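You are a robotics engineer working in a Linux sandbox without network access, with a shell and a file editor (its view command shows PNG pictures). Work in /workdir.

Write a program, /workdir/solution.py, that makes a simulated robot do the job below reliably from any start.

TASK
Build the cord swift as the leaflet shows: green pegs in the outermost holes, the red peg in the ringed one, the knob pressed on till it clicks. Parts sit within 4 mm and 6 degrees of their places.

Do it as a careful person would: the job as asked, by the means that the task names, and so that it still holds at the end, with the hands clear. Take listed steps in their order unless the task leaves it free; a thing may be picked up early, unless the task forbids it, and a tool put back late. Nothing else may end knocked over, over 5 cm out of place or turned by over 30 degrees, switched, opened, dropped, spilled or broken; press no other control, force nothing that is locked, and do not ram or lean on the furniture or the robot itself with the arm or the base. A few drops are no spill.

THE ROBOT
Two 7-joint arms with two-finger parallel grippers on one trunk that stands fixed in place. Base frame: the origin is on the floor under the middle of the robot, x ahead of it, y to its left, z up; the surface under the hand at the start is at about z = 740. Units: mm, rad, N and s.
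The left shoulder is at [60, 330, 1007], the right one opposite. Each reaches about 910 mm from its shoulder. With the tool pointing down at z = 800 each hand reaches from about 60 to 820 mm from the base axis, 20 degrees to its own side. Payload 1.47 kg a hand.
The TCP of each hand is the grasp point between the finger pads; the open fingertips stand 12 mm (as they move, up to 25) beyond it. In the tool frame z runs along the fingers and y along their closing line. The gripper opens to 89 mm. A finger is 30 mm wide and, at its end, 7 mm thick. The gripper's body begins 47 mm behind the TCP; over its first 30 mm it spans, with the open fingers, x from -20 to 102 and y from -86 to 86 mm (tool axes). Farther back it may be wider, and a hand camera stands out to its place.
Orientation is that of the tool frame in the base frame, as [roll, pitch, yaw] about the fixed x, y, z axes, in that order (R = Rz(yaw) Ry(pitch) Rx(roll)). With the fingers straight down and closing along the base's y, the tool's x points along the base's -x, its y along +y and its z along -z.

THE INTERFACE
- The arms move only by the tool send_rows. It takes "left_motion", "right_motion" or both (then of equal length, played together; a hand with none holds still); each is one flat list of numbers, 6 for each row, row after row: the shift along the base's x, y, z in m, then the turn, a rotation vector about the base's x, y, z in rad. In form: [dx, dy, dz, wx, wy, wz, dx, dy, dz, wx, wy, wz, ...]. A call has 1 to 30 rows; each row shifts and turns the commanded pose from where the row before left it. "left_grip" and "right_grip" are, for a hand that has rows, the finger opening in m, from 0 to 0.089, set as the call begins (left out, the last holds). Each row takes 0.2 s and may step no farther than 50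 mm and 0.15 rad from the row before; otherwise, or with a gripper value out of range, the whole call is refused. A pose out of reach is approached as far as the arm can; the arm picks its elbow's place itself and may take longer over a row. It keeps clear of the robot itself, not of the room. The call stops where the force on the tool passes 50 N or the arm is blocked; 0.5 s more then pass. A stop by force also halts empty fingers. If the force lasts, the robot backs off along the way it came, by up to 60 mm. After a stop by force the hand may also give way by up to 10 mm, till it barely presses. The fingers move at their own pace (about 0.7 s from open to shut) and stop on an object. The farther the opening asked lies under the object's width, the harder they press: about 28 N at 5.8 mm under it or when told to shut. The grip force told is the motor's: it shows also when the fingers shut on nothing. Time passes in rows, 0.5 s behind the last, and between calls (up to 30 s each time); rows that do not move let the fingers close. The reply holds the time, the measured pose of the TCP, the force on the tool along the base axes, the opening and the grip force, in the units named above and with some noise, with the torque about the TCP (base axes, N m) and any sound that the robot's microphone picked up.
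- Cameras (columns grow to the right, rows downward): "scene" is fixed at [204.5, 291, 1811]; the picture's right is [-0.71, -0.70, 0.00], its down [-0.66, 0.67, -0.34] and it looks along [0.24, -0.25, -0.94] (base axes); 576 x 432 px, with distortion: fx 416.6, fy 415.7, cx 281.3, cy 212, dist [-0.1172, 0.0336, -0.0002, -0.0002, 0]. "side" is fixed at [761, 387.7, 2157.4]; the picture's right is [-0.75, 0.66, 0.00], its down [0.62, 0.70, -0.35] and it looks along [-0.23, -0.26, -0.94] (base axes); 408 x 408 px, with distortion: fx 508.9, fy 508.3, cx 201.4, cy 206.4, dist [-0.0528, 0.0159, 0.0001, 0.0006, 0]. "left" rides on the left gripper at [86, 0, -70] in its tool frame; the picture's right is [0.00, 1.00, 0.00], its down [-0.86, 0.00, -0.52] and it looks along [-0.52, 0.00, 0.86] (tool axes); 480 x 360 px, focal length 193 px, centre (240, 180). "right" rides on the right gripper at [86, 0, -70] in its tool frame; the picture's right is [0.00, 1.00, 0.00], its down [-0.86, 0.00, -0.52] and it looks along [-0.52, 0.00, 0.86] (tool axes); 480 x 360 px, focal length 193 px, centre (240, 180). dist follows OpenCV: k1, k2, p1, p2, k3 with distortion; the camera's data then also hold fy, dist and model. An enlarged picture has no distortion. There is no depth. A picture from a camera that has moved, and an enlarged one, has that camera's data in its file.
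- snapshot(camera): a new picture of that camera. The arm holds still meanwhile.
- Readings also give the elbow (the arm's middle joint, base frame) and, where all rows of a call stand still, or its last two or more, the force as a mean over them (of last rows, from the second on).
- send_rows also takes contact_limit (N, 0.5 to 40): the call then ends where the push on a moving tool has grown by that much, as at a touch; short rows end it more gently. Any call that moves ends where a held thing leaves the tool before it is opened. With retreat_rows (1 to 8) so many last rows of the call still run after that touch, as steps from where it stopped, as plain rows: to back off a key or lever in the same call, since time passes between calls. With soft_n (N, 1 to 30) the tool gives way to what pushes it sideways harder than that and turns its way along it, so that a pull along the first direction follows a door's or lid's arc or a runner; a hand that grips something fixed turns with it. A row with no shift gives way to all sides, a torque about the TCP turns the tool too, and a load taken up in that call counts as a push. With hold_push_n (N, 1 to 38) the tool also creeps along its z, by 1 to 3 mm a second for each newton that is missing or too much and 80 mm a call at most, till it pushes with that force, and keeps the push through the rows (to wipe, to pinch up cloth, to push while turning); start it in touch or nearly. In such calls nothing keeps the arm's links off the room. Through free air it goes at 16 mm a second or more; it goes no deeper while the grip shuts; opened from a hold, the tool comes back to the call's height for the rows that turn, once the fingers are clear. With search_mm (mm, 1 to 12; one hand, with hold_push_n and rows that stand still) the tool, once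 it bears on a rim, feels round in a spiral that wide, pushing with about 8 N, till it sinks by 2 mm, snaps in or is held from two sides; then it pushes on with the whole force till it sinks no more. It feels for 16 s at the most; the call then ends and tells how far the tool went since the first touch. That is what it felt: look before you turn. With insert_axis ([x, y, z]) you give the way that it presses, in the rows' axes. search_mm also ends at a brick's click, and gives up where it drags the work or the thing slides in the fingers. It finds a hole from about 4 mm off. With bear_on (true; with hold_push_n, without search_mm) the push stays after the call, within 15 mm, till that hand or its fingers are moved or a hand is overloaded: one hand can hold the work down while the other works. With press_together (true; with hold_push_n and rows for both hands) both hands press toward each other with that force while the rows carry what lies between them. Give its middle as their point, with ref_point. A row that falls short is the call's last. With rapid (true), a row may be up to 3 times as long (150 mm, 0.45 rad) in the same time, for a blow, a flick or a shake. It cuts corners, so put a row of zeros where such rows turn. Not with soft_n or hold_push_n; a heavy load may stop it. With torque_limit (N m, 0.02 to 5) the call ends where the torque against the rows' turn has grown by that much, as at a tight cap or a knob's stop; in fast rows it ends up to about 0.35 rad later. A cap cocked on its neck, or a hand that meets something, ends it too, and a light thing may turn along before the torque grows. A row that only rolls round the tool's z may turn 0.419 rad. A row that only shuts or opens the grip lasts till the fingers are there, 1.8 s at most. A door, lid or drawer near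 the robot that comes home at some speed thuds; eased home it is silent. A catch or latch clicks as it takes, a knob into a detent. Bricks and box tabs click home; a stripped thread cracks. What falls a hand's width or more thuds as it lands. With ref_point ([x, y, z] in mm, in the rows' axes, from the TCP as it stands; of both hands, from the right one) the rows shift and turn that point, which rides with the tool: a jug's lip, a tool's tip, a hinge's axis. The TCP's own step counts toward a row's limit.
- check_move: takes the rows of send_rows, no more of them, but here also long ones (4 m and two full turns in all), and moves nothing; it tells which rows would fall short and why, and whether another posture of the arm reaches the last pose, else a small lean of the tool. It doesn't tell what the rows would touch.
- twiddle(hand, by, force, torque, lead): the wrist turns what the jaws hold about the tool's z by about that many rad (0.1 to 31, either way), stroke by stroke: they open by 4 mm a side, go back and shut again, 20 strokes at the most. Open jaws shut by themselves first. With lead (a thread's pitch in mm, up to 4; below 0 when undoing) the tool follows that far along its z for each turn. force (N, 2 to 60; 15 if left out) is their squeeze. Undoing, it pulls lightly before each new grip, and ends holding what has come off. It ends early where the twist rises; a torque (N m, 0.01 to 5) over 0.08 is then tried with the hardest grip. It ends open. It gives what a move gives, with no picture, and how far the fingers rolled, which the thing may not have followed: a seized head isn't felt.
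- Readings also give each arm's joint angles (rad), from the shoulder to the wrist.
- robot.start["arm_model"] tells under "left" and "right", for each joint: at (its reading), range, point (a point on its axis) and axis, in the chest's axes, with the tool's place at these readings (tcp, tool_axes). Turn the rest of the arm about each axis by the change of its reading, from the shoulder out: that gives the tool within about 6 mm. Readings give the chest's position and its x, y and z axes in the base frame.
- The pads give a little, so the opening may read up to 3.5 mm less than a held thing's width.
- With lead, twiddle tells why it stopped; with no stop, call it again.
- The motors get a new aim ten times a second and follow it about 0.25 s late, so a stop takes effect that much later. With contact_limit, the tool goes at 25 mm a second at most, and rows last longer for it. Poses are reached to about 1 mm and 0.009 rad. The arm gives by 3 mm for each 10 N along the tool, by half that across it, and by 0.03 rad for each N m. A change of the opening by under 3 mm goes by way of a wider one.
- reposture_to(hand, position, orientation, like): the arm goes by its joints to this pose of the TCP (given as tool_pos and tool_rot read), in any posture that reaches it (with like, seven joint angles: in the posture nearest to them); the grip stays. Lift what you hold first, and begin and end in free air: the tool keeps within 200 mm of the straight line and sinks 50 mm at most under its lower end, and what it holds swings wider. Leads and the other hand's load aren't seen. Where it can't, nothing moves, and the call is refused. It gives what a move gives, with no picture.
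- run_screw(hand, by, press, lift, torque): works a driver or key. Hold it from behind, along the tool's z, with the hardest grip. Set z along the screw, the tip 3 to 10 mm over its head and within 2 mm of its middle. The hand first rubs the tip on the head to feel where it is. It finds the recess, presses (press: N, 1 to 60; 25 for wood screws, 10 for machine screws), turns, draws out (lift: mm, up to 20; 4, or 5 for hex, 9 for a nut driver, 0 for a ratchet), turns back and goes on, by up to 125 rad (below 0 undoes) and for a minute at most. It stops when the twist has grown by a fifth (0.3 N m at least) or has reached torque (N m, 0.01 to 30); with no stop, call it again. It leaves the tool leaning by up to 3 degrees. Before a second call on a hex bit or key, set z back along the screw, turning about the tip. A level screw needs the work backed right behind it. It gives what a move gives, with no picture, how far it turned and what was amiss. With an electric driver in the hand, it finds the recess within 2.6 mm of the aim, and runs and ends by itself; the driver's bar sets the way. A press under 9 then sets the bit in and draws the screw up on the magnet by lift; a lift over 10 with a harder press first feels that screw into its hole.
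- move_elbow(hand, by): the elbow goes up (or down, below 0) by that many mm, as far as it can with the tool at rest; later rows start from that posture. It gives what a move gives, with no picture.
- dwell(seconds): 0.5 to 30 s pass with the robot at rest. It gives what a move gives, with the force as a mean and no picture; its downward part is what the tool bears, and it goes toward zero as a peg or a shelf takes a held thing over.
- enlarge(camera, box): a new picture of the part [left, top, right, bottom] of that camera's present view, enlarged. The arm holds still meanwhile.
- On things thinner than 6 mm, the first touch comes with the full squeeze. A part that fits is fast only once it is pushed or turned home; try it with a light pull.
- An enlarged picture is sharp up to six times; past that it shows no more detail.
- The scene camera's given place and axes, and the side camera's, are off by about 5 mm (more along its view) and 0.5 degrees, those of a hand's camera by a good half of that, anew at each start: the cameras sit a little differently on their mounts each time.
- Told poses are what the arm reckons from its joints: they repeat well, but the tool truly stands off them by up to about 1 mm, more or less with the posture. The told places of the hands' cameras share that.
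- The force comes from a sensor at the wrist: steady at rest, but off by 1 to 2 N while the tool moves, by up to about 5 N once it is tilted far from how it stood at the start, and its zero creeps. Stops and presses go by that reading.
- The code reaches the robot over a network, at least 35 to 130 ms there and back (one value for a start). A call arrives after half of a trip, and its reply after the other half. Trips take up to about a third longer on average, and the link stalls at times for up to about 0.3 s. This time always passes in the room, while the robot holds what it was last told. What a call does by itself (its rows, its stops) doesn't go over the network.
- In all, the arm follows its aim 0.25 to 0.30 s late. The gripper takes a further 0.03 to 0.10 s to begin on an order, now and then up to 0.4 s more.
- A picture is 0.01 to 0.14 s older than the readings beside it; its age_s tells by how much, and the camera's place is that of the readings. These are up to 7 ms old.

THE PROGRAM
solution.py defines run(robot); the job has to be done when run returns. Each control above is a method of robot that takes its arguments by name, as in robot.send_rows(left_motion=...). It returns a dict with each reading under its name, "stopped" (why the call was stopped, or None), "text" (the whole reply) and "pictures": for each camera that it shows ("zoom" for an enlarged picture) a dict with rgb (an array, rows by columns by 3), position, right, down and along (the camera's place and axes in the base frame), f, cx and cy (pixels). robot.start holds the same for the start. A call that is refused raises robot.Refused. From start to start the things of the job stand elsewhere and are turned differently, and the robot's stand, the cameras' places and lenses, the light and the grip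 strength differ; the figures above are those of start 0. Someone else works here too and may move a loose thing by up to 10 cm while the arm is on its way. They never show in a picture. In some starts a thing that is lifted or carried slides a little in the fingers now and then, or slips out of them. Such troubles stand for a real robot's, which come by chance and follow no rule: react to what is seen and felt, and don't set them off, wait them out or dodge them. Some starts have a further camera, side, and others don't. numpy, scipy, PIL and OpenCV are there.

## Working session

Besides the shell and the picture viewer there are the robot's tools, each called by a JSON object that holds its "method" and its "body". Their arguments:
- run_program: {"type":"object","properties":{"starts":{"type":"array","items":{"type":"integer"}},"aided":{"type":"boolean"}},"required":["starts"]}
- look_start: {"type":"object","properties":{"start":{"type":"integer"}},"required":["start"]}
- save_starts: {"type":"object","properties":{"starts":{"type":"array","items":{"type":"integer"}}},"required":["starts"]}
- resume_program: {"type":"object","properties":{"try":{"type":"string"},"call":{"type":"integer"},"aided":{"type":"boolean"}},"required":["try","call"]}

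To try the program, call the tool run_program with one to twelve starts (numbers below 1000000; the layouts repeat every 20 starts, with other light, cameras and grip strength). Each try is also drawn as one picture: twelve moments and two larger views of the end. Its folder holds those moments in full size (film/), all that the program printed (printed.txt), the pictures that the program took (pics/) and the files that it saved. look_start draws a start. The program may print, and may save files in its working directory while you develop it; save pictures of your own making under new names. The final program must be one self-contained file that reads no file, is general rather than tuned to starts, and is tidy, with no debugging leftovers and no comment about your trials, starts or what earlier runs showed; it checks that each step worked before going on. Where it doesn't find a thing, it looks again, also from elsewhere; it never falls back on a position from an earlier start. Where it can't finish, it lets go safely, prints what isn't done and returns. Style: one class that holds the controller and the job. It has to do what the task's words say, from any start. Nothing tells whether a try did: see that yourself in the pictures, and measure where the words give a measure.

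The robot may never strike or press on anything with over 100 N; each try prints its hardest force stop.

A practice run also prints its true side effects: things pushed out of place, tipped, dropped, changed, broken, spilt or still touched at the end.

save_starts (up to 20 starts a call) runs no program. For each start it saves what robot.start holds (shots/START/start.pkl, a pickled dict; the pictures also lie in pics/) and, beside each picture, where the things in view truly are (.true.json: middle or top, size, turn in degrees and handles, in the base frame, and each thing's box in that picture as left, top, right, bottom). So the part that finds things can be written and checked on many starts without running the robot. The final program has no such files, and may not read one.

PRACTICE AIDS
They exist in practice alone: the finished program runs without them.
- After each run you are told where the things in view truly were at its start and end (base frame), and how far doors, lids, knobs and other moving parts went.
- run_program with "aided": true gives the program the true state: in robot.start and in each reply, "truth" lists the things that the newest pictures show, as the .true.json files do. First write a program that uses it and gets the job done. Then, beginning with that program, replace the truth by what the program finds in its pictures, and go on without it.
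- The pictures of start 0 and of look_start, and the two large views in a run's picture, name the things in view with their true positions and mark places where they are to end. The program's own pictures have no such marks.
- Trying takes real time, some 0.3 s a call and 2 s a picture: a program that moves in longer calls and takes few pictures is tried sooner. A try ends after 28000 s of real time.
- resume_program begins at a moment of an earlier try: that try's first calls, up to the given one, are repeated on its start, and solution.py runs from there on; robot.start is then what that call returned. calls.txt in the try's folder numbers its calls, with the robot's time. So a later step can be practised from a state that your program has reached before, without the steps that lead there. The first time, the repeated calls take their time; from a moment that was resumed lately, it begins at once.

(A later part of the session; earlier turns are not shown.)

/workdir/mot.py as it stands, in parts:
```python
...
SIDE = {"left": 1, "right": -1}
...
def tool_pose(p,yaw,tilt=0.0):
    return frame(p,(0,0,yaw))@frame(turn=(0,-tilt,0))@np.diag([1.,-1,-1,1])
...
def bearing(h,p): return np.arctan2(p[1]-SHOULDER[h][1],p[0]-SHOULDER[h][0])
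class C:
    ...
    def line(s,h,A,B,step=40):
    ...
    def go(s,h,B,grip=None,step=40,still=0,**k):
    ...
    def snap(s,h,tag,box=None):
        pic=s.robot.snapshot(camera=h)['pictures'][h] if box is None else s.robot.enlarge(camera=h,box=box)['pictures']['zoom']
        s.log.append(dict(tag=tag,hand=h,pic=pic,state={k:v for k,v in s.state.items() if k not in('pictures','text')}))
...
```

{"method": "run_program", "body": {"starts": [0,5,6,7,8,13,16,19]}}

```text
start 0: the program ran to its end; ended at 25 s after 20 calls; force stops 0; side effects: none; picture: runs/008_start0/film.png
truly, at the start (base frame, mm): pale swift foot middle [485.0, 78.0, 754.0], turned 155.0 degrees; dark swift foot middle [437.0, 223.0, 754.0], turned -11.0 degrees; white spacer middle [296.0, 41.0, 750.0], turned 30.0 degrees; pale swift arm middle [566.0, 397.0, 750.0], turned -33.0 degrees; dark swift arm middle [435.0, -177.0, 750.0], turned 11.0 degrees; long green peg middle [450.0, -278.0, 803.0], turned -95.0 degrees; long green peg middle [498.0, -282.0, 803.0], turned -95.0 degrees; long green peg middle [593.0, -290.0, 803.0], turned -95.0 degrees; long green peg middle [641.0, -294.0, 803.0], turned -95.0 degrees; short red peg middle [545.0, -286.0, 778.0], turned -95.0 degrees; brass collar middle [254.0, -352.0, 745.0], turned -178.0 degrees; steel axle middle [689.0, -298.0, 792.0], turned -95.0 degrees; yellow ball knob middle [387.0, -375.0, 754.0], turned 74.0 degrees; cord swift leaflet middle [759.0, 49.0, 873.0], turned -89.0 degrees; peg block middle [569.0, -288.0, 754.0], turned -5.0 degrees
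truly, at the end (base frame, mm): pale swift foot middle [485.0, 78.0, 754.0], turned 155.0 degrees; dark swift foot middle [437.0, 223.0, 754.0], turned -11.0 degrees; white spacer middle [296.0, 41.0, 750.0], turned 30.0 degrees; pale swift arm middle [566.0, 397.0, 750.0], turned -33.0 degrees; dark swift arm middle [435.0, -177.0, 750.0], turned 11.0 degrees; long green peg middle [450.0, -278.0, 803.0], turned -95.0 degrees; long green peg middle [498.0, -282.0, 803.0], turned -95.0 degrees; long green peg middle [593.0, -290.0, 803.0], turned -95.0 degrees; long green peg middle [641.0, -294.0, 803.0], turned -95.0 degrees; short red peg middle [545.0, -286.0, 778.0], turned -95.0 degrees; brass collar middle [254.0, -352.0, 745.0], turned -178.0 degrees; steel axle middle [689.0, -298.0, 792.0], turned -95.0 degrees; yellow ball knob middle [387.0, -375.0, 754.0], turned 74.0 degrees; peg block middle [569.0, -288.0, 754.0], turned -5.0 degrees
left [-98.9, 298.0, 1257.0] [-98.9, 299.0, 1256.9] [-0.136, -0.749, 0.185, 2.337, 0.129, 1.342, -0.003] [-0.1 -0.5 -1.4]
right [-87.0, -395.1, 1258.0] [-86.0, -395.1, 1257.9] [0.372, -0.744, -0.145, 2.334, -0.145, 1.351, 0.274] [-1.2  0.  -0.6]

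start 5: the program ran to its end; ended at 25 s after 20 calls; force stops 0; side effects: none; picture: runs/008_start5/film.png
truly, at the start (base frame, mm): pale swift foot middle [502.0, -105.0, 754.0], turned -82.0 degrees; dark swift foot middle [487.0, 215.0, 754.0], turned 5.0 degrees; white spacer middle [654.0, 62.0, 750.0], turned 74.0 degrees; pale swift arm middle [481.0, 316.0, 750.0], turned 171.0 degrees; dark swift arm middle [535.0, -306.0, 750.0], turned -3.0 degrees; long green peg middle [445.0, -407.0, 803.0], turned -82.0 degrees; long green peg middle [492.0, -400.0, 803.0], turned -82.0 degrees; long green peg middle [587.0, -387.0, 803.0], turned -82.0 degrees; long green peg middle [635.0, -381.0, 803.0], turned -82.0 degrees; short red peg middle [540.0, -394.0, 778.0], turned -82.0 degrees; brass collar middle [608.0, -93.0, 745.0], turned 17.0 degrees; steel axle middle [683.0, -374.0, 792.0], turned -82.0 degrees; yellow ball knob middle [414.0, -79.0, 754.0], turned 7.0 degrees; peg block middle [564.0, -391.0, 754.0], turned 8.0 degrees
truly, at the end (base frame, mm): pale swift foot middle [502.0, -105.0, 754.0], turned -82.0 degrees; dark swift foot middle [487.0, 215.0, 754.0], turned 5.0 degrees; white spacer middle [654.0, 62.0, 750.0], turned 74.0 degrees; pale swift arm middle [481.0, 316.0, 750.0], turned 171.0 degrees; dark swift arm middle [535.0, -306.0, 750.0], turned -3.0 degrees; long green peg middle [445.0, -407.0, 803.0], turned -82.0 degrees; long green peg middle [492.0, -400.0, 803.0], turned -82.0 degrees; long green peg middle [587.0, -387.0, 803.0], turned -82.0 degrees; long green peg middle [635.0, -381.0, 803.0], turned -82.0 degrees; short red peg middle [540.0, -394.0, 778.0], turned -82.0 degrees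; brass collar middle [608.0, -93.0, 745.0], turned 17.0 degrees; steel axle middle [683.0, -374.0, 792.0], turned -82.0 degrees; yellow ball knob middle [414.0, -79.0, 754.0], turned 7.0 degrees; peg block middle [564.0, -391.0, 754.0], turned 8.0 degrees
left [-96.1, 313.0, 1259.9] [-96.1, 313.0, 1259.9] [-0.059, -0.731, 0.138, 2.323, 0.08, 1.346, 0.042] [1. 0. 1.]
right [-99.1, -297.8, 1257.1] [-99.1, -297.8, 1257.1] [-0.14, -0.75, 0.187, 2.33, 0.126, 1.351, -0.002] [-1.  -0.3  0.9]

start 6: the program ran to its end; ended at 28 s after 22 calls; force stops 0; side effects: none; picture: runs/008_start6/film.png
truly, at the start (base frame, mm): pale swift foot middle [727.0, 173.0, 754.0], turned 65.0 degrees; dark swift foot middle [586.0, 517.0, 754.0], turned -180.0 degrees; white spacer middle [599.0, 163.0, 750.0], turned 85.0 degrees; pale swift arm middle [628.0, 366.0, 750.0], turned 8.0 degrees; dark swift arm middle [669.0, -131.0, 750.0], turned -1.0 degrees; long green peg middle [602.0, -198.0, 803.0], turned -99.0 degrees; long green peg middle [649.0, -206.0, 803.0], turned -99.0 degrees; long green peg middle [744.0, -221.0, 803.0], turned -99.0 degrees; long green peg middle [791.0, -229.0, 803.0], turned -99.0 degrees; short red peg middle [696.0, -213.0, 778.0], turned -99.0 degrees; brass collar middle [590.0, -14.0, 745.0], turned 54.0 degrees; steel axle middle [838.0, -237.0, 792.0], turned -99.0 degrees; yellow ball knob middle [686.0, -19.0, 754.0], turned -158.0 degrees; battery charger middle [787.0, -670.0, 1103.0], turned -90.0 degrees; left unit top drawer middle [753.0, -915.0, 936.0], slid to 0.0 (shut 0.0, open 420.0); left unit second drawer middle [753.0, -915.0, 791.0], slid to 0.0 (shut 0.0, open 420.0)
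truly, at the end (base frame, mm): pale swift foot middle [727.0, 173.0, 754.0], turned 65.0 degrees; dark swift foot middle [586.0, 517.0, 754.0], turned -180.0 degrees; white spacer middle [599.0, 163.0, 750.0], turned 85.0 degrees; pale swift arm middle [628.0, 366.0, 750.0], turned 8.0 degrees; dark swift arm middle [669.0, -131.0, 750.0], turned -1.0 degrees; long green peg middle [602.0, -198.0, 803.0], turned -99.0 degrees; long green peg middle [649.0, -206.0, 803.0], turned -99.0 degrees; long green peg middle [744.0, -221.0, 803.0], turned -99.0 degrees; long green peg middle [791.0, -229.0, 803.0], turned -99.0 degrees; short red peg middle [696.0, -213.0, 778.0], turned -99.0 degrees; brass collar middle [590.0, -14.0, 745.0], turned 54.0 degrees; steel axle middle [838.0, -237.0, 792.0], turned -99.0 degrees; yellow ball knob middle [686.0, -19.0, 754.0], turned -158.0 degrees
truly, parts that move: left unit top drawer slides from 0 (shut) to 420 (open) mm: 0 at the start, 0 to 0 on the way, 0 at the end; left unit second drawer slides from 0 (shut) to 420 (open) mm: 0 at the start, 0 to 0 on the way, 0 at the end
left [-97.2, 312.0, 1258.9] [-97.2, 312.0, 1258.9] [-0.066, -0.733, 0.145, 2.327, 0.087, 1.344, 0.042] [ 0.7 -1.2  0.5]
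right [-86.9, -386.8, 1260.0] [-86.9, -386.0, 1260.1] [0.328, -0.731, -0.115, 2.327, -0.126, 1.349, 0.25] [ 0.4 -0.1  0.4]

start 7: the program ran to its end; ended at 26 s after 20 calls; force stops 0; side effects: none; picture: runs/008_start7/film.png
truly, at the start (base frame, mm): pale swift foot middle [613.0, 0.0, 754.0], turned 66.0 degrees; dark swift foot middle [501.0, 221.0, 754.0], turned -1.0 degrees; white spacer middle [486.0, -149.0, 750.0], turned -80.0 degrees; pale swift arm middle [568.0, 334.0, 750.0], turned 170.0 degrees; dark swift arm middle [679.0, -262.0, 750.0], turned 8.0 degrees; long green peg middle [514.0, -367.0, 803.0], turned -115.0 degrees; long green peg middle [558.0, -388.0, 803.0], turned -115.0 degrees; long green peg middle [644.0, -429.0, 803.0], turned -115.0 degrees; long green peg middle [688.0, -450.0, 803.0], turned -115.0 degrees; short red peg middle [601.0, -408.0, 778.0], turned -115.0 degrees; brass collar middle [492.0, 23.0, 745.0], turned 40.0 degrees; steel axle middle [731.0, -470.0, 792.0], turned -115.0 degrees; yellow ball knob middle [406.0, 85.0, 754.0], turned 83.0 degrees; peg block middle [623.0, -419.0, 754.0], turned -25.0 degrees; cord swift leaflet middle [850.0, 52.0, 873.0], turned -97.0 degrees
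truly, at the end (base frame, mm): pale swift foot middle [613.0, 0.0, 754.0], turned 66.0 degrees; dark swift foot middle [501.0, 221.0, 754.0], turned -1.0 degrees; white spacer middle [486.0, -149.0, 750.0], turned -80.0 degrees; pale swift arm middle [568.0, 334.0, 750.0], turned 170.0 degrees; dark swift arm middle [679.0, -262.0, 750.0], turned 8.0 degrees; long green peg middle [514.0, -367.0, 803.0], turned -115.0 degrees; long green peg middle [558.0, -388.0, 803.0], turned -115.0 degrees; long green peg middle [644.0, -429.0, 803.0], turned -115.0 degrees; long green peg middle [688.0, -450.0, 803.0], turned -115.0 degrees; short red peg middle [601.0, -408.0, 778.0], turned -115.0 degrees; brass collar middle [492.0, 23.0, 745.0], turned 40.0 degrees; steel axle middle [731.0, -470.0, 792.0], turned -115.0 degrees; yellow ball knob middle [406.0, 85.0, 754.0], turned 83.0 degrees; peg block middle [623.0, -419.0, 754.0], turned -25.0 degrees
SHORT left stopped in row 16 (left hand): the arm was blocked; the commanded pose is now the measured one [ 406.5  217.3 1057.7] [ 370.  290. 1100.] [0.375, -0.447, -0.098, 2.227, 0.058, 1.295, -0.974]
left [-12.2, 364.0, 1294.0] [-12.2, 364.0, 1294.0] [0.375, -0.447, -0.098, 2.227, 0.058, 1.295, -0.974] [0.1 0.  0.1]
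right [-58.1, -462.0, 1245.9] [-69.0, -439.8, 1251.9] [-2.527, 0.773, 2.847, 2.323, -0.283, 1.384, 0.41] [ 0.5 -0.3 -0.3]

start 8: the program ran to its end; ended at 27 s after 22 calls; force stops 0; side effects: none; picture: runs/008_start8/film.png
truly, at the start (base frame, mm): pale swift foot middle [668.0, 14.0, 754.0], turned 54.0 degrees; dark swift foot middle [710.0, 278.0, 754.0], turned 4.0 degrees; white spacer middle [513.0, 239.0, 750.0], turned -50.0 degrees; pale swift arm middle [732.0, 417.0, 750.0], turned 15.0 degrees; dark swift arm middle [634.0, -226.0, 750.0], turned 0.0 degrees; long green peg middle [489.0, -289.0, 803.0], turned -90.0 degrees; long green peg middle [537.0, -290.0, 803.0], turned -90.0 degrees; long green peg middle [633.0, -290.0, 803.0], turned -90.0 degrees; long green peg middle [681.0, -290.0, 803.0], turned -90.0 degrees; short red peg middle [585.0, -290.0, 778.0], turned -90.0 degrees; brass collar middle [656.0, 178.0, 745.0], turned -156.0 degrees; steel axle middle [729.0, -290.0, 792.0], turned -90.0 degrees; yellow ball knob middle [816.0, -45.0, 754.0], turned -151.0 degrees
truly, at the end (base frame, mm): pale swift foot middle [668.0, 14.0, 754.0], turned 54.0 degrees; dark swift foot middle [710.0, 278.0, 754.0], turned 4.0 degrees; white spacer middle [513.0, 239.0, 750.0], turned -50.0 degrees; pale swift arm middle [732.0, 417.0, 750.0], turned 15.0 degrees; dark swift arm middle [634.0, -226.0, 750.0], turned 0.0 degrees; long green peg middle [489.0, -289.0, 803.0], turned -90.0 degrees; long green peg middle [537.0, -290.0, 803.0], turned -90.0 degrees; long green peg middle [633.0, -290.0, 803.0], turned -90.0 degrees; long green peg middle [681.0, -290.0, 803.0], turned -90.0 degrees;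 short red peg middle [585.0, -290.0, 778.0], turned -90.0 degrees; brass collar middle [656.0, 178.0, 745.0], turned -156.0 degrees; steel axle middle [729.0, -290.0, 792.0], turned -90.0 degrees; yellow ball knob middle [816.0, -45.0, 754.0], turned -151.0 degrees; peg block middle [609.0, -290.0, 754.0], turned 0.0 degrees
left [-95.0, 334.0, 1261.0] [-95.0, 335.2, 1261.0] [0.052, -0.724, 0.066, 2.328, 0.019, 1.339, 0.106] [ 1.  -0.4 -0.1]
right [-95.1, -341.9, 1260.9] [-95.1, -341.9, 1260.9] [0.093, -0.726, 0.038, 2.328, 0.0, 1.34, 0.122] [0.1 0.6 0.7]

start 13: the program ran to its end; ended at 28 s after 22 calls; force stops 0; side effects: none; picture: runs/008_start13/film.png
truly, at the start (base frame, mm): pale swift foot middle [514.0, 204.0, 754.0], turned 93.0 degrees; dark swift foot middle [400.0, 237.0, 754.0], turned -88.0 degrees; white spacer middle [592.0, 195.0, 750.0], turned -148.0 degrees; pale swift arm middle [571.0, 453.0, 750.0], turned -13.0 degrees; dark swift arm middle [565.0, -140.0, 750.0], turned -5.0 degrees; long green peg middle [556.0, -248.0, 803.0], turned -88.0 degrees; long green peg middle [604.0, -246.0, 803.0], turned -88.0 degrees; long green peg middle [700.0, -244.0, 803.0], turned -88.0 degrees; long green peg middle [748.0, -243.0, 803.0], turned -88.0 degrees; short red peg middle [652.0, -245.0, 778.0], turned -88.0 degrees; brass collar middle [717.0, 213.0, 745.0], turned -122.0 degrees; steel axle middle [796.0, -241.0, 792.0], turned -88.0 degrees; yellow ball knob middle [467.0, -30.0, 754.0], turned 128.0 degrees; battery charger middle [687.0, -670.0, 1103.0], turned -90.0 degrees
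truly, at the end (base frame, mm): pale swift foot middle [514.0, 204.0, 754.0], turned 93.0 degrees; dark swift foot middle [400.0, 237.0, 754.0], turned -88.0 degrees; white spacer middle [592.0, 195.0, 750.0], turned -148.0 degrees; pale swift arm middle [571.0, 453.0, 750.0], turned -13.0 degrees; dark swift arm middle [565.0, -140.0, 750.0], turned -5.0 degrees; long green peg middle [556.0, -248.0, 803.0], turned -88.0 degrees; long green peg middle [604.0, -246.0, 803.0], turned -88.0 degrees; long green peg middle [700.0, -244.0, 803.0], turned -88.0 degrees; long green peg middle [748.0, -243.0, 803.0], turned -88.0 degrees; short red peg middle [652.0, -245.0, 778.0], turned -88.0 degrees; brass collar middle [717.0, 213.0, 745.0], turned -122.0 degrees; steel axle middle [796.0, -241.0, 792.0], turned -88.0 degrees; yellow ball knob middle [467.0, -30.0, 754.0], turned 128.0 degrees
left [-87.2, 392.3, 1258.0] [-87.2, 392.3, 1258.0] [0.356, -0.74, -0.133, 2.332, -0.141, 1.349, 0.267] [-0.4 -0.5  0.6]
right [-94.0, -351.9, 1261.1] [-94.0, -351.9, 1261.1] [0.145, -0.726, 0.002, 2.332, -0.028, 1.339, 0.15] [ 0.3 -0.5 -0.8]

start 16: the program ran to its end; ended at 28 s after 22 calls; force stops 0; side effects: none; picture: runs/008_start16/film.png
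truly, at the start (base frame, mm): pale swift foot middle [561.0, -218.0, 754.0], turned 176.0 degrees; dark swift foot middle [578.0, -27.0, 754.0], turned 79.0 degrees; white spacer middle [555.0, 390.0, 750.0], turned 59.0 degrees; pale swift arm middle [553.0, 217.0, 750.0], turned 180.0 degrees; dark swift arm middle [576.0, -323.0, 750.0], turned -5.0 degrees; long green peg middle [518.0, -410.0, 803.0], turned -88.0 degrees; long green peg middle [566.0, -408.0, 803.0], turned -88.0 degrees; long green peg middle [661.0, -405.0, 803.0], turned -88.0 degrees; long green peg middle [709.0, -403.0, 803.0], turned -88.0 degrees; short red peg middle [613.0, -407.0, 778.0], turned -88.0 degrees; brass collar middle [673.0, -48.0, 745.0], turned -178.0 degrees; steel axle middle [757.0, -402.0, 792.0], turned -88.0 degrees; yellow ball knob middle [361.0, -443.0, 754.0], turned 13.0 degrees; peg block middle [637.0, -406.0, 754.0], turned 2.0 degrees; cord swift leaflet middle [884.0, -2.0, 873.0], turned -97.0 degrees
truly, at the end (base frame, mm): pale swift foot middle [561.0, -218.0, 754.0], turned 176.0 degrees; dark swift foot middle [578.0, -27.0, 754.0], turned 79.0 degrees; white spacer middle [555.0, 390.0, 750.0], turned 59.0 degrees; pale swift arm middle [553.0, 217.0, 750.0], turned 180.0 degrees; dark swift arm middle [576.0, -323.0, 750.0], turned -5.0 degrees; long green peg middle [518.0, -410.0, 803.0], turned -88.0 degrees; long green peg middle [566.0, -408.0, 803.0], turned -88.0 degrees; long green peg middle [661.0, -405.0, 803.0], turned -88.0 degrees; long green peg middle [709.0, -403.0, 803.0], turned -88.0 degrees; short red peg middle [613.0, -407.0, 778.0], turned -88.0 degrees; brass collar middle [673.0, -48.0, 745.0], turned -178.0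 degrees; steel axle middle [757.0, -402.0, 792.0], turned -88.0 degrees; yellow ball knob middle [361.0, -443.0, 754.0], turned 13.0 degrees
left [-98.1, 323.2, 1258.9] [-97.1, 323.1, 1260.0] [-0.01, -0.735, 0.101, 2.332, 0.059, 1.339, 0.059] [-0.2 -0.3  0.1]
right [-97.9, -285.1, 1255.0] [-96.9, -332.0, 1260.0] [0.037, -0.731, 0.073, 2.334, 0.031, 1.335, 0.091] [ 0.4 -0.1 -0.5]

start 19: the program ran to its end; ended at 25 s after 20 calls; force stops 0; side effects: none; picture: runs/008_start19/film.png
truly, at the start (base frame, mm): pale swift foot middle [454.0, 45.0, 754.0], turned -89.0 degrees; dark swift foot middle [391.0, 127.0, 754.0], turned 92.0 degrees; white spacer middle [307.0, 84.0, 750.0], turned 50.0 degrees; pale swift arm middle [514.0, 441.0, 750.0], turned 165.0 degrees; dark swift arm middle [481.0, -173.0, 750.0], turned 3.0 degrees; long green peg middle [401.0, -290.0, 803.0], turned -100.0 degrees; long green peg middle [449.0, -298.0, 803.0], turned -100.0 degrees; long green peg middle [543.0, -314.0, 803.0], turned -100.0 degrees; long green peg middle [591.0, -322.0, 803.0], turned -100.0 degrees; short red peg middle [496.0, -306.0, 778.0], turned -100.0 degrees; brass collar middle [560.0, 56.0, 745.0], turned 108.0 degrees; steel axle middle [638.0, -330.0, 792.0], turned -100.0 degrees; yellow ball knob middle [523.0, -2.0, 754.0], turned -70.0 degrees; peg block middle [520.0, -310.0, 754.0], turned -10.0 degrees; cord swift leaflet middle [722.0, 133.0, 873.0], turned -91.0 degrees
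truly, at the end (base frame, mm): pale swift foot middle [454.0, 45.0, 754.0], turned -89.0 degrees; dark swift foot middle [391.0, 127.0, 754.0], turned 92.0 degrees; white spacer middle [307.0, 84.0, 750.0], turned 50.0 degrees; pale swift arm middle [514.0, 441.0, 750.0], turned 165.0 degrees; dark swift arm middle [481.0, -173.0, 750.0], turned 3.0 degrees; long green peg middle [401.0, -290.0, 803.0], turned -100.0 degrees; long green peg middle [449.0, -298.0, 803.0], turned -100.0 degrees; long green peg middle [543.0, -314.0, 803.0], turned -100.0 degrees; long green peg middle [591.0, -322.0, 803.0], turned -100.0 degrees; short red peg middle [496.0, -306.0, 778.0], turned -100.0 degrees; brass collar middle [560.0, 56.0, 745.0], turned 108.0 degrees; steel axle middle [638.0, -330.0, 792.0], turned -100.0 degrees; yellow ball knob middle [523.0, -2.0, 754.0], turned -70.0 degrees; peg block middle [520.0, -310.0, 754.0], turned -10.0 degrees
left [-96.9, 326.0, 1259.9] [-96.9, 326.0, 1259.9] [0.005, -0.731, 0.093, 2.334, 0.045, 1.337, 0.07] [ 0.2  1.3 -1. ]
right [-82.2, -405.1, 1258.1] [-82.2, -405.1, 1258.1] [0.426, -0.742, -0.182, 2.328, -0.178, 1.354, 0.304] [ 1.  -1.2 -0.5]
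```

```bash
cd /workdir
python3 - <<'EOF'
import pickle,cv2,numpy as np
rows=[]
for s in (0,6,7,19):
    L=pickle.load(open(f'runs/008_start{s}/log.pkl','rb'))
    t=[]
    X,Y=np.meshgrid(np.arange(1250,130,-4.),np.arange(800,-800,-4.),indexing='ij')
    for e in L:
        if e['tag'] in('s1',) or (e['tag']=='s0' and e['hand']=='right'):
            z=e['pic'];v=np.stack([X,Y,np.full_like(X,740)],-1)-z['position'];d=v@z['along']
            im=cv2.remap(z['rgb'][:,:,::-1],(z['cx']+z['f']*(v@z['right'])/d).astype('f4'),(z['cy']+z['f']*(v@z['down'])/d).astype('f4'),1)
            for k in range(200,1250,200): cv2.line(im,(0,(1250-k)//4),(399,(1250-k)//4),(0,255,0),1)
            for k in range(-600,800,200): cv2.line(im,((800-k)//4,0),((800-k)//4,300),(0,255,0),1)
            t.append(im)
    t.append(cv2.resize([e for e in L if e['tag']=='f0'][0]['pic']['rgb'][:,:,::-1],(373,280)))
    rows.append(np.hstack(t))
cv2.imwrite('v/a.png',np.vstack(rows))
EOF
```

```text
(no output)
```

View /workdir/v/a.png

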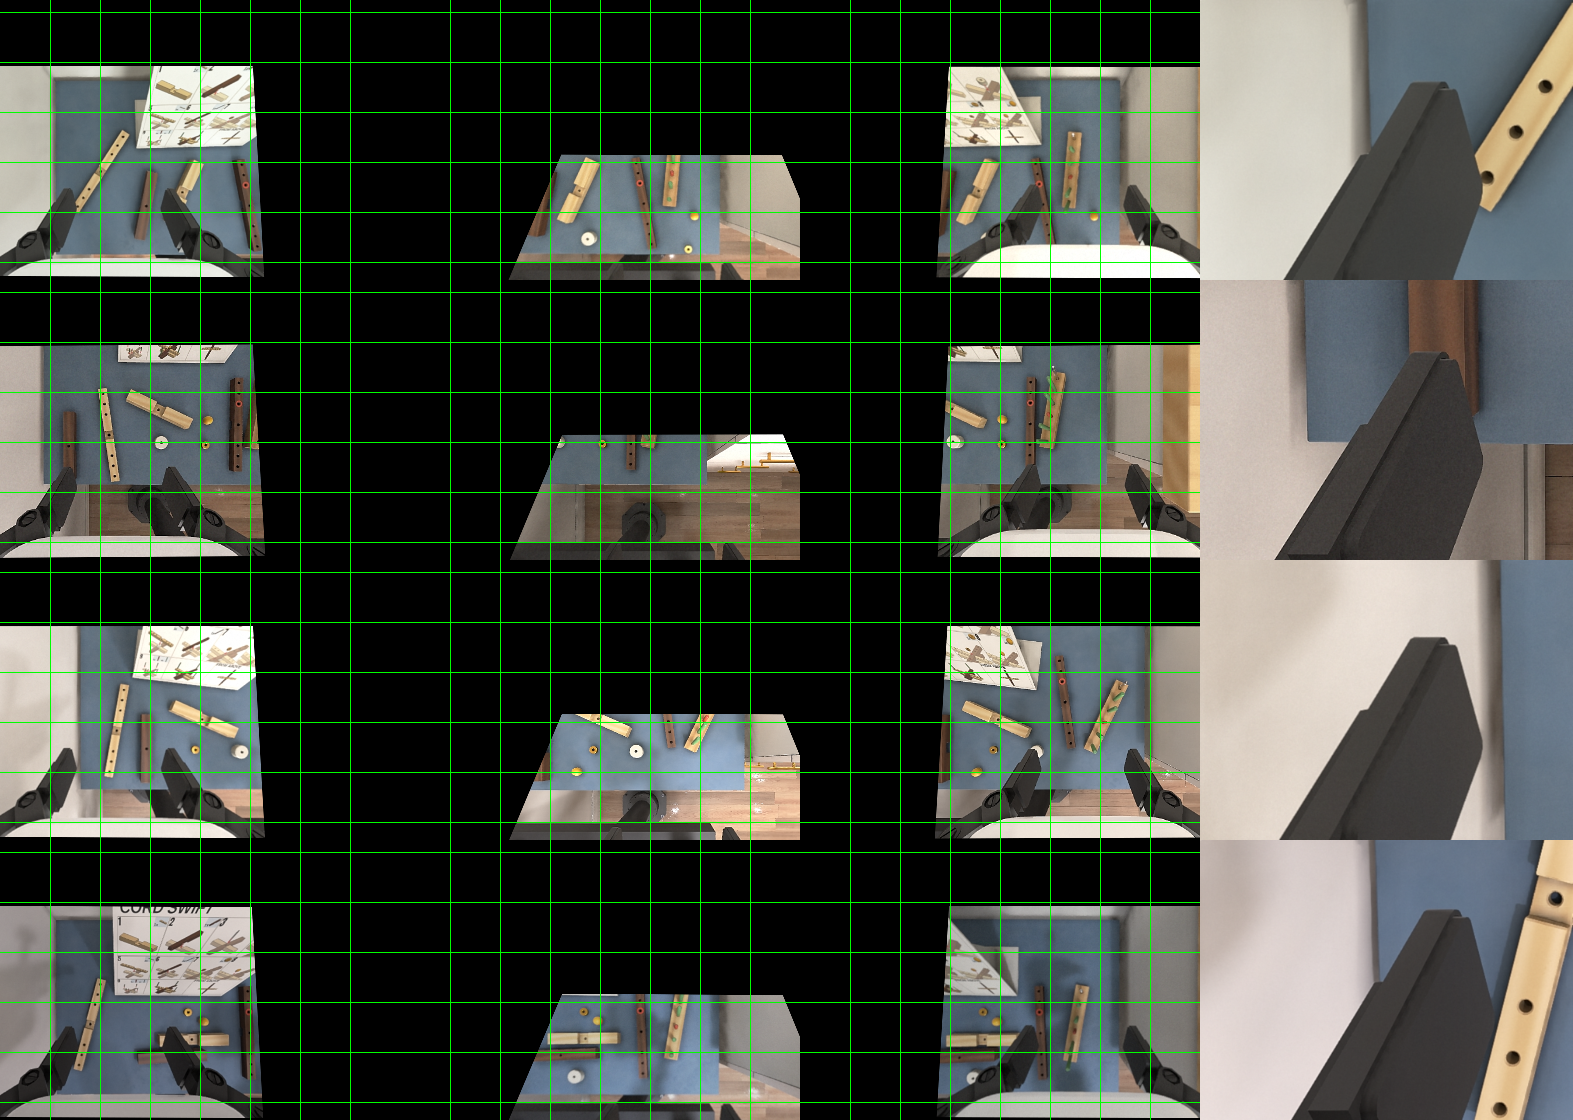

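```bash
cd /workdir
cp mot.py solution.py; cat >> solution.py <<'EOF'
def run(robot):
    c=C(robot)
    def pr(t,h):
        s=c.state; print(t,s[h+'_tool_pos'],s[h+'_width'],s[h+'_gripper_force'],s[h+'_ft_force'],s['stopped'],[l for l in s['text'].split('\n') if 'sound' in l or 'heard' in l])
    for h in SIDE: c.go(h,tool_pose([500,SIDE[h]*300,1060],0,0))
    for h,P in (('left',[598,224]),('right',[600,60])):
        b=bearing(h,P)
        c.go(h,tool_pose(P+[900],b,0))
        for z,ys in ((820,(-2,-1,0,1,2)),(900,(1.6,0,-1.6))):
            for y in ys:
                c.go(h,tool_pose(P+[z],b+y,0),still=2); c.snap(h,'cal')
                if y==0: c.snap(h,'f0',[80,190,200,280]); c.snap(h,'f1',[280,190,400,280])
        c.go(h,tool_pose([520,SIDE[h]*200,900],0,.4)); c.snap(h,'cal')
        c.go(h,tool_pose([500,SIDE[h]*300,1060],0,0))
    sc=robot.start['pictures']['scene']
    def zoom(P,size,tag):
        v=np.array(P)-sc['position']; z=v@sc['along']
        u=sc['cx']+sc['f']*(v@sc['right'])/z; w=sc['cy']+sc['f']*(v@sc['down'])/z
        l=int(np.clip(u-size/2,0,576-size)); t=int(np.clip(w-size*3/8,0,432-size*.75))
        z=robot.enlarge(camera='scene',box=[l,t,l+size,int(t+size*.75)])['pictures']['zoom']
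        c.log.append(dict(tag=tag,pic=z,hand='scene',state={k:v for k,v in c.state.items() if k not in('pictures','text')}))
    h='right'
    for name,P,top,w,L in (('green',[484,-255],858,14,110),('red',[576,-283],808,14,60),('axle',[714,-326],835,10,87),('knob',[627,53],767,32,27)):
        yaw=-.3 if name!='knob' else .6; tilt=.3 if name in('axle','green') else 0
        z=top+(2 if name!='knob' else 1)
        if name=='red': z=top+8
        c.go(h,tool_pose(P+[960],yaw,tilt),grip=w+16)
        c.go(h,tool_pose(P+[z+45],yaw,tilt)); c.snap(h,name+'_pre'); c.snap(h,name+'_pre',[140,70,340,220])
        c.go(h,tool_pose(P+[z],yaw,tilt),step=10); c.go(h,c.aim[h],grip=0,still=5); pr(name,h)
        c.go(h,tool_pose(P+[990],yaw,tilt),step=15); pr(name,h)
        c.snap(h,name+'_held'); c.snap(h,name+'_held',[140,120,340,270])
        c.go(h,tool_pose([450,-250,1040 if name!='knob' else 1000],.9,tilt)); pr(name,h)
        zoom([450,-250,1040-L/2 if name!='knob' else 990],150 if name!='knob' else 96,name+'_side')
        c.go(h,tool_pose(P+[990],yaw,tilt))
        c.go(h,tool_pose(P+[z+25],yaw,tilt),step=20)
        c.go(h,tool_pose(P+[z-3],yaw,tilt),step=2,contact_limit=5); pr(name,h)
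        c.go(h,c.aim[h],grip=w+16,still=4)
        c.go(h,tool_pose(P+[960],yaw,tilt))
    pickle.dump(c.log,open('log.pkl','wb'))
EOF
```

```text
(no output)
```

{"method": "run_program", "body": {"starts": [1]}}

```text
start 1: the program ran to its end; ended at 169 s after 114 calls; force stops 0; side effects: none; picture: runs/009_start1/film.png
truly, at the start (base frame, mm): pale swift foot middle [706.0, -16.0, 754.0], turned -176.0 degrees; dark swift foot middle [598.0, 224.0, 754.0], turned 6.0 degrees; white spacer middle [746.0, 125.0, 750.0], turned 178.0 degrees; pale swift arm middle [720.0, 392.0, 750.0], turned -22.0 degrees; dark swift arm middle [655.0, -146.0, 750.0], turned -10.0 degrees; long green peg middle [484.0, -255.0, 803.0], turned -107.0 degrees; long green peg middle [530.0, -269.0, 803.0], turned -107.0 degrees; long green peg middle [622.0, -298.0, 803.0], turned -107.0 degrees; long green peg middle [668.0, -312.0, 803.0], turned -107.0 degrees; short red peg middle [576.0, -283.0, 778.0], turned -107.0 degrees; brass collar middle [522.0, 146.0, 745.0], turned -67.0 degrees; steel axle middle [714.0, -326.0, 792.0], turned -107.0 degrees; yellow ball knob middle [627.0, 53.0, 754.0], turned -49.0 degrees; peg block middle [599.0, -291.0, 754.0], turned -17.0 degrees
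truly, at the end (base frame, mm): pale swift foot middle [706.0, -16.0, 754.0], turned -176.0 degrees; dark swift foot middle [598.0, 224.0, 754.0], turned 6.0 degrees; white spacer middle [746.0, 125.0, 750.0], turned 178.0 degrees; pale swift arm middle [720.0, 392.0, 750.0], turned -22.0 degrees; dark swift arm middle [655.0, -146.0, 750.0], turned -10.0 degrees; long green peg middle [484.0, -255.0, 803.0], turned -107.0 degrees; long green peg middle [530.0, -269.0, 803.0], turned -107.0 degrees; long green peg middle [622.0, -298.0, 803.0], turned -107.0 degrees; long green peg middle [668.0, -312.0, 803.0], turned -107.0 degrees; short red peg middle [576.0, -283.0, 778.0], turned -107.0 degrees; brass collar middle [522.0, 146.0, 745.0], turned -67.0 degrees; steel axle middle [714.0, -326.0, 792.0], turned -107.0 degrees; yellow ball knob middle [626.0, 54.0, 754.0], turned -48.0 degrees; peg block middle [599.0, -291.0, 754.0], turned -17.0 degrees; cord swift leaflet middle [1011.0, 19.0, 873.0], turned -89.0 degrees
green [484.9, -256.0, 861.7] 13.9 23.9 [0.0, 0.2, -0.6] None []
green [484.5, -255.8, 990.9] 13.9 24.4 [0.1, 0.2, -0.7] None []
green [450.7, -250.7, 1041.9] 13.9 23.3 [-0.3, 0.1, -0.5] None []
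SHORT right stopped in row 15 (right hand): the force on the tool changed by as much as was asked; the commanded pose now lies on the row's line, as far along as the tool got [ 485.  -255.8  861.6] [ 484. -255.  857.] [1.084, -0.143, -0.899, 2.555, -0.574, 0.469, 0.963]
green [485.0, -255.8, 861.6] 13.9 23.9 [0.5, 0.0, 0.3] stopped in row 15 (right hand): the force on the tool changed by as much as was asked; the commanded pose now lies on the row's line, as far along as the tool got []
red [576.1, -283.5, 815.9] 13.9 24.6 [0.0, 0.0, -0.7] None []
red [575.6, -283.5, 990.2] 13.9 23.8 [0.1, 0.1, -0.7] None []
red [449.8, -249.5, 1040.2] 13.9 24.1 [-0.3, 0.2, -0.4] None []
SHORT right stopped in row 15 (right hand): the force on the tool changed by as much as was asked; the commanded pose now lies on the row's line, as far along as the tool got [ 576.6 -282.9  815.5] [ 576. -283.  813.] [0.911, 0.555, -0.892, 2.004, 0.576, 0.852, -0.002]
red [576.6, -282.9, 815.5] 13.9 24.6 [-0.1, 0.0, -0.1] stopped in row 15 (right hand): the force on the tool changed by as much as was asked; the commanded pose now lies on the row's line, as far along as the tool got []
axle [713.5, -326.2, 836.8] 9.9 24.2 [-0.2, 0.1, -0.8] None []
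axle [713.5, -326.0, 990.0] 9.9 24.0 [0.2, 0.0, -1.5] None []
axle [449.2, -251.0, 1039.6] 9.9 23.6 [-0.6, 0.7, -0.9] None []
axle [713.8, -326.4, 836.9] 9.9 24.0 [-0.7, 0.2, 3.3] None []
knob [626.8, 52.9, 767.1] 31.3 23.6 [-0.2, -0.2, -0.5] None []
knob [625.1, 52.5, 988.4] 31.3 23.9 [-0.1, 0.1, -0.5] None []
knob [448.9, -250.7, 998.7] 31.3 24.0 [0.1, -0.3, -0.8] None []
knob [626.8, 53.2, 766.4] 31.3 23.9 [-2.0, -1.3, 3.9] None []
```

```bash
cd /workdir; python3 - <<'EOF'
import pickle,cv2,numpy as np
L=pickle.load(open('runs/009_start1/log.pkl','rb'))
rows=[]
for k,suf in enumerate(('_pre','_held','_side')):
    t=[cv2.resize(e['pic']['rgb'][:,:,::-1],(420,315),interpolation=cv2.INTER_AREA) for e in L if e['tag'].endswith(suf) and e['pic']['f']>200]
    rows.append(np.hstack(t))
cv2.imwrite('v/a.png',np.vstack(rows))
EOF
```

```text
(no output)
```

View /workdir/v/a.png

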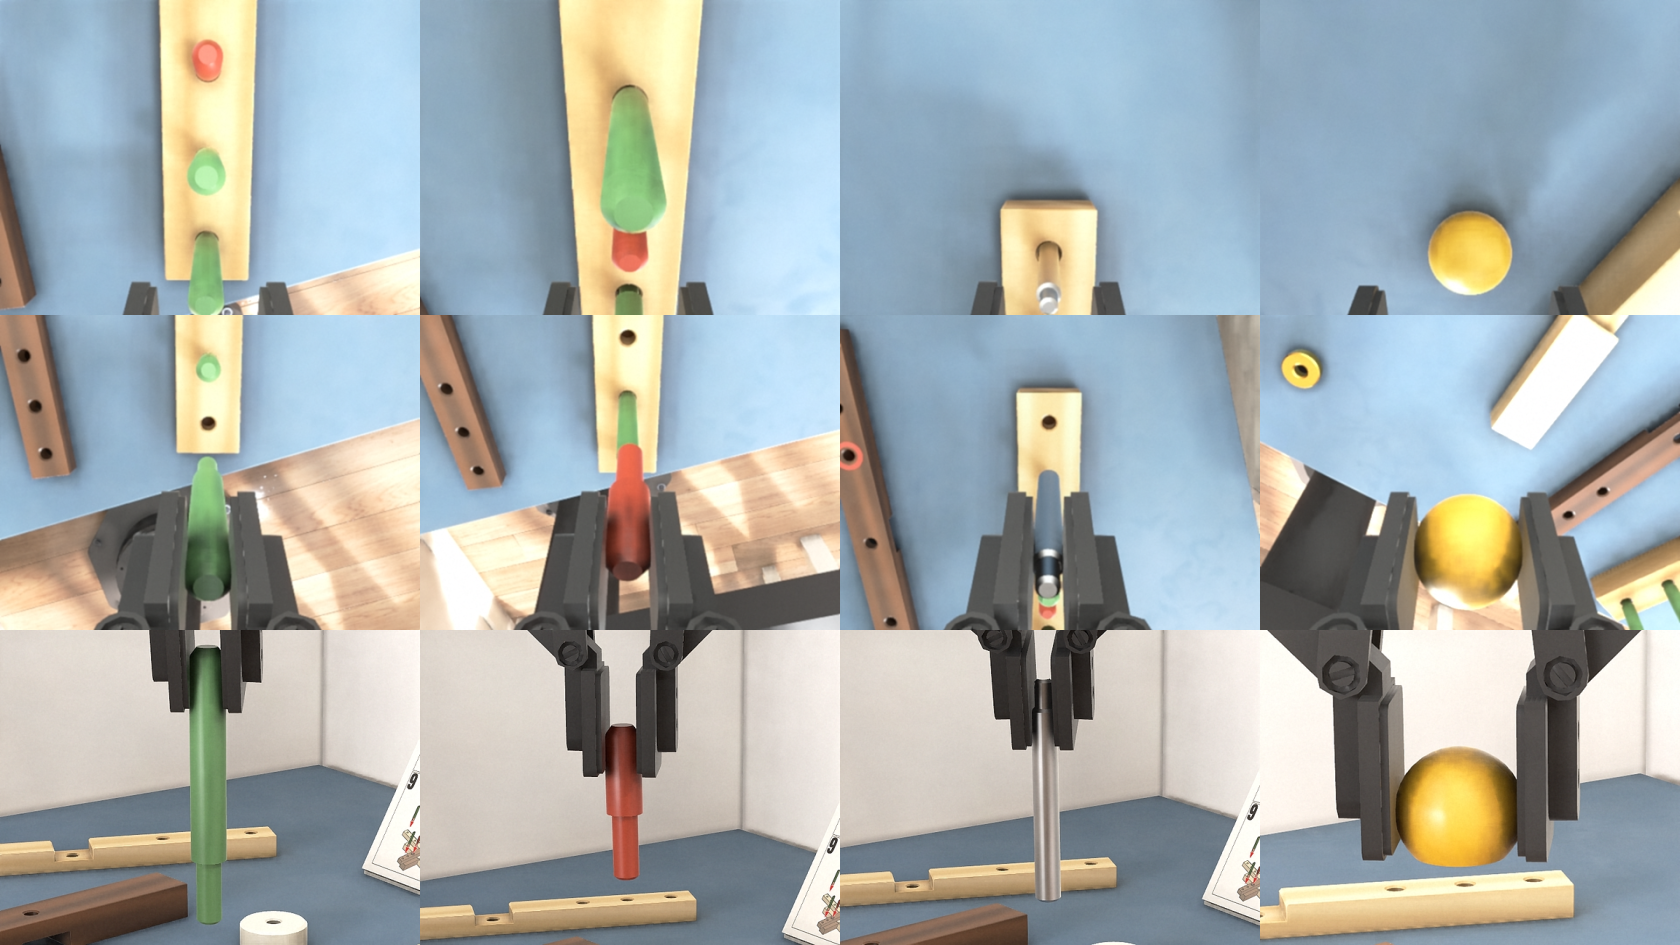

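```bash
cd /workdir
python3 - <<'EOF'
import pickle,cv2,numpy as np
from mot import *
L=pickle.load(open('runs/009_start1/log.pkl','rb'))
t=[]
for e in L:
    if not e['tag'].endswith('_side'): continue
    z=e['pic'];P=np.array(e['state']['right_tool_pos']); d=P-z['position']; d[2]=0; d/=np.linalg.norm(d); r=np.cross(d,[0,0,1])
    a,b=np.meshgrid(np.arange(320)/8-20,np.arange(1000)/8-5)
    X=P+a[...,None]*r-b[...,None]*np.array([0,0,1.]);v=X-z['position'];dd=v@z['along']
    im=cv2.remap(z['rgb'][:,:,::-1],(z['cx']+z['f']*(v@z['right'])/dd).astype('f4'),(z['cy']+z['f']*(v@z['down'])/dd).astype('f4'),cv2.INTER_CUBIC)
    t.append((255*(im/255.)**.6).astype('u1'))
A=np.hstack(t)
L=pickle.load(open('runs/005_start0/log.pkl','rb'))
t=[]
for i,zz,c,yaw in((4,760,(566,397),147),(7,760,(435,-177),11)):
    z=L[i][2];yaw=np.radians(yaw)
    a,b=np.meshgrid(np.arange(240)/5-24,np.arange(1000)/5-10)
    X=np.stack([c[0]+b*np.cos(yaw)-a*np.sin(yaw),c[1]+b*np.sin(yaw)+a*np.cos(yaw),np.full_like(a,zz)],-1);v=X-z['position'];dd=v@z['along']
    t.append(cv2.remap(z['rgb'][:,:,::-1],(z['cx']+z['f']*(v@z['right'])/dd).astype('f4'),(z['cy']+z['f']*(v@z['down'])/dd).astype('f4'),cv2.INTER_CUBIC))
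cv2.imwrite('v/a.png',np.hstack([A]+t))
EOF
```

```text
(no output)
```

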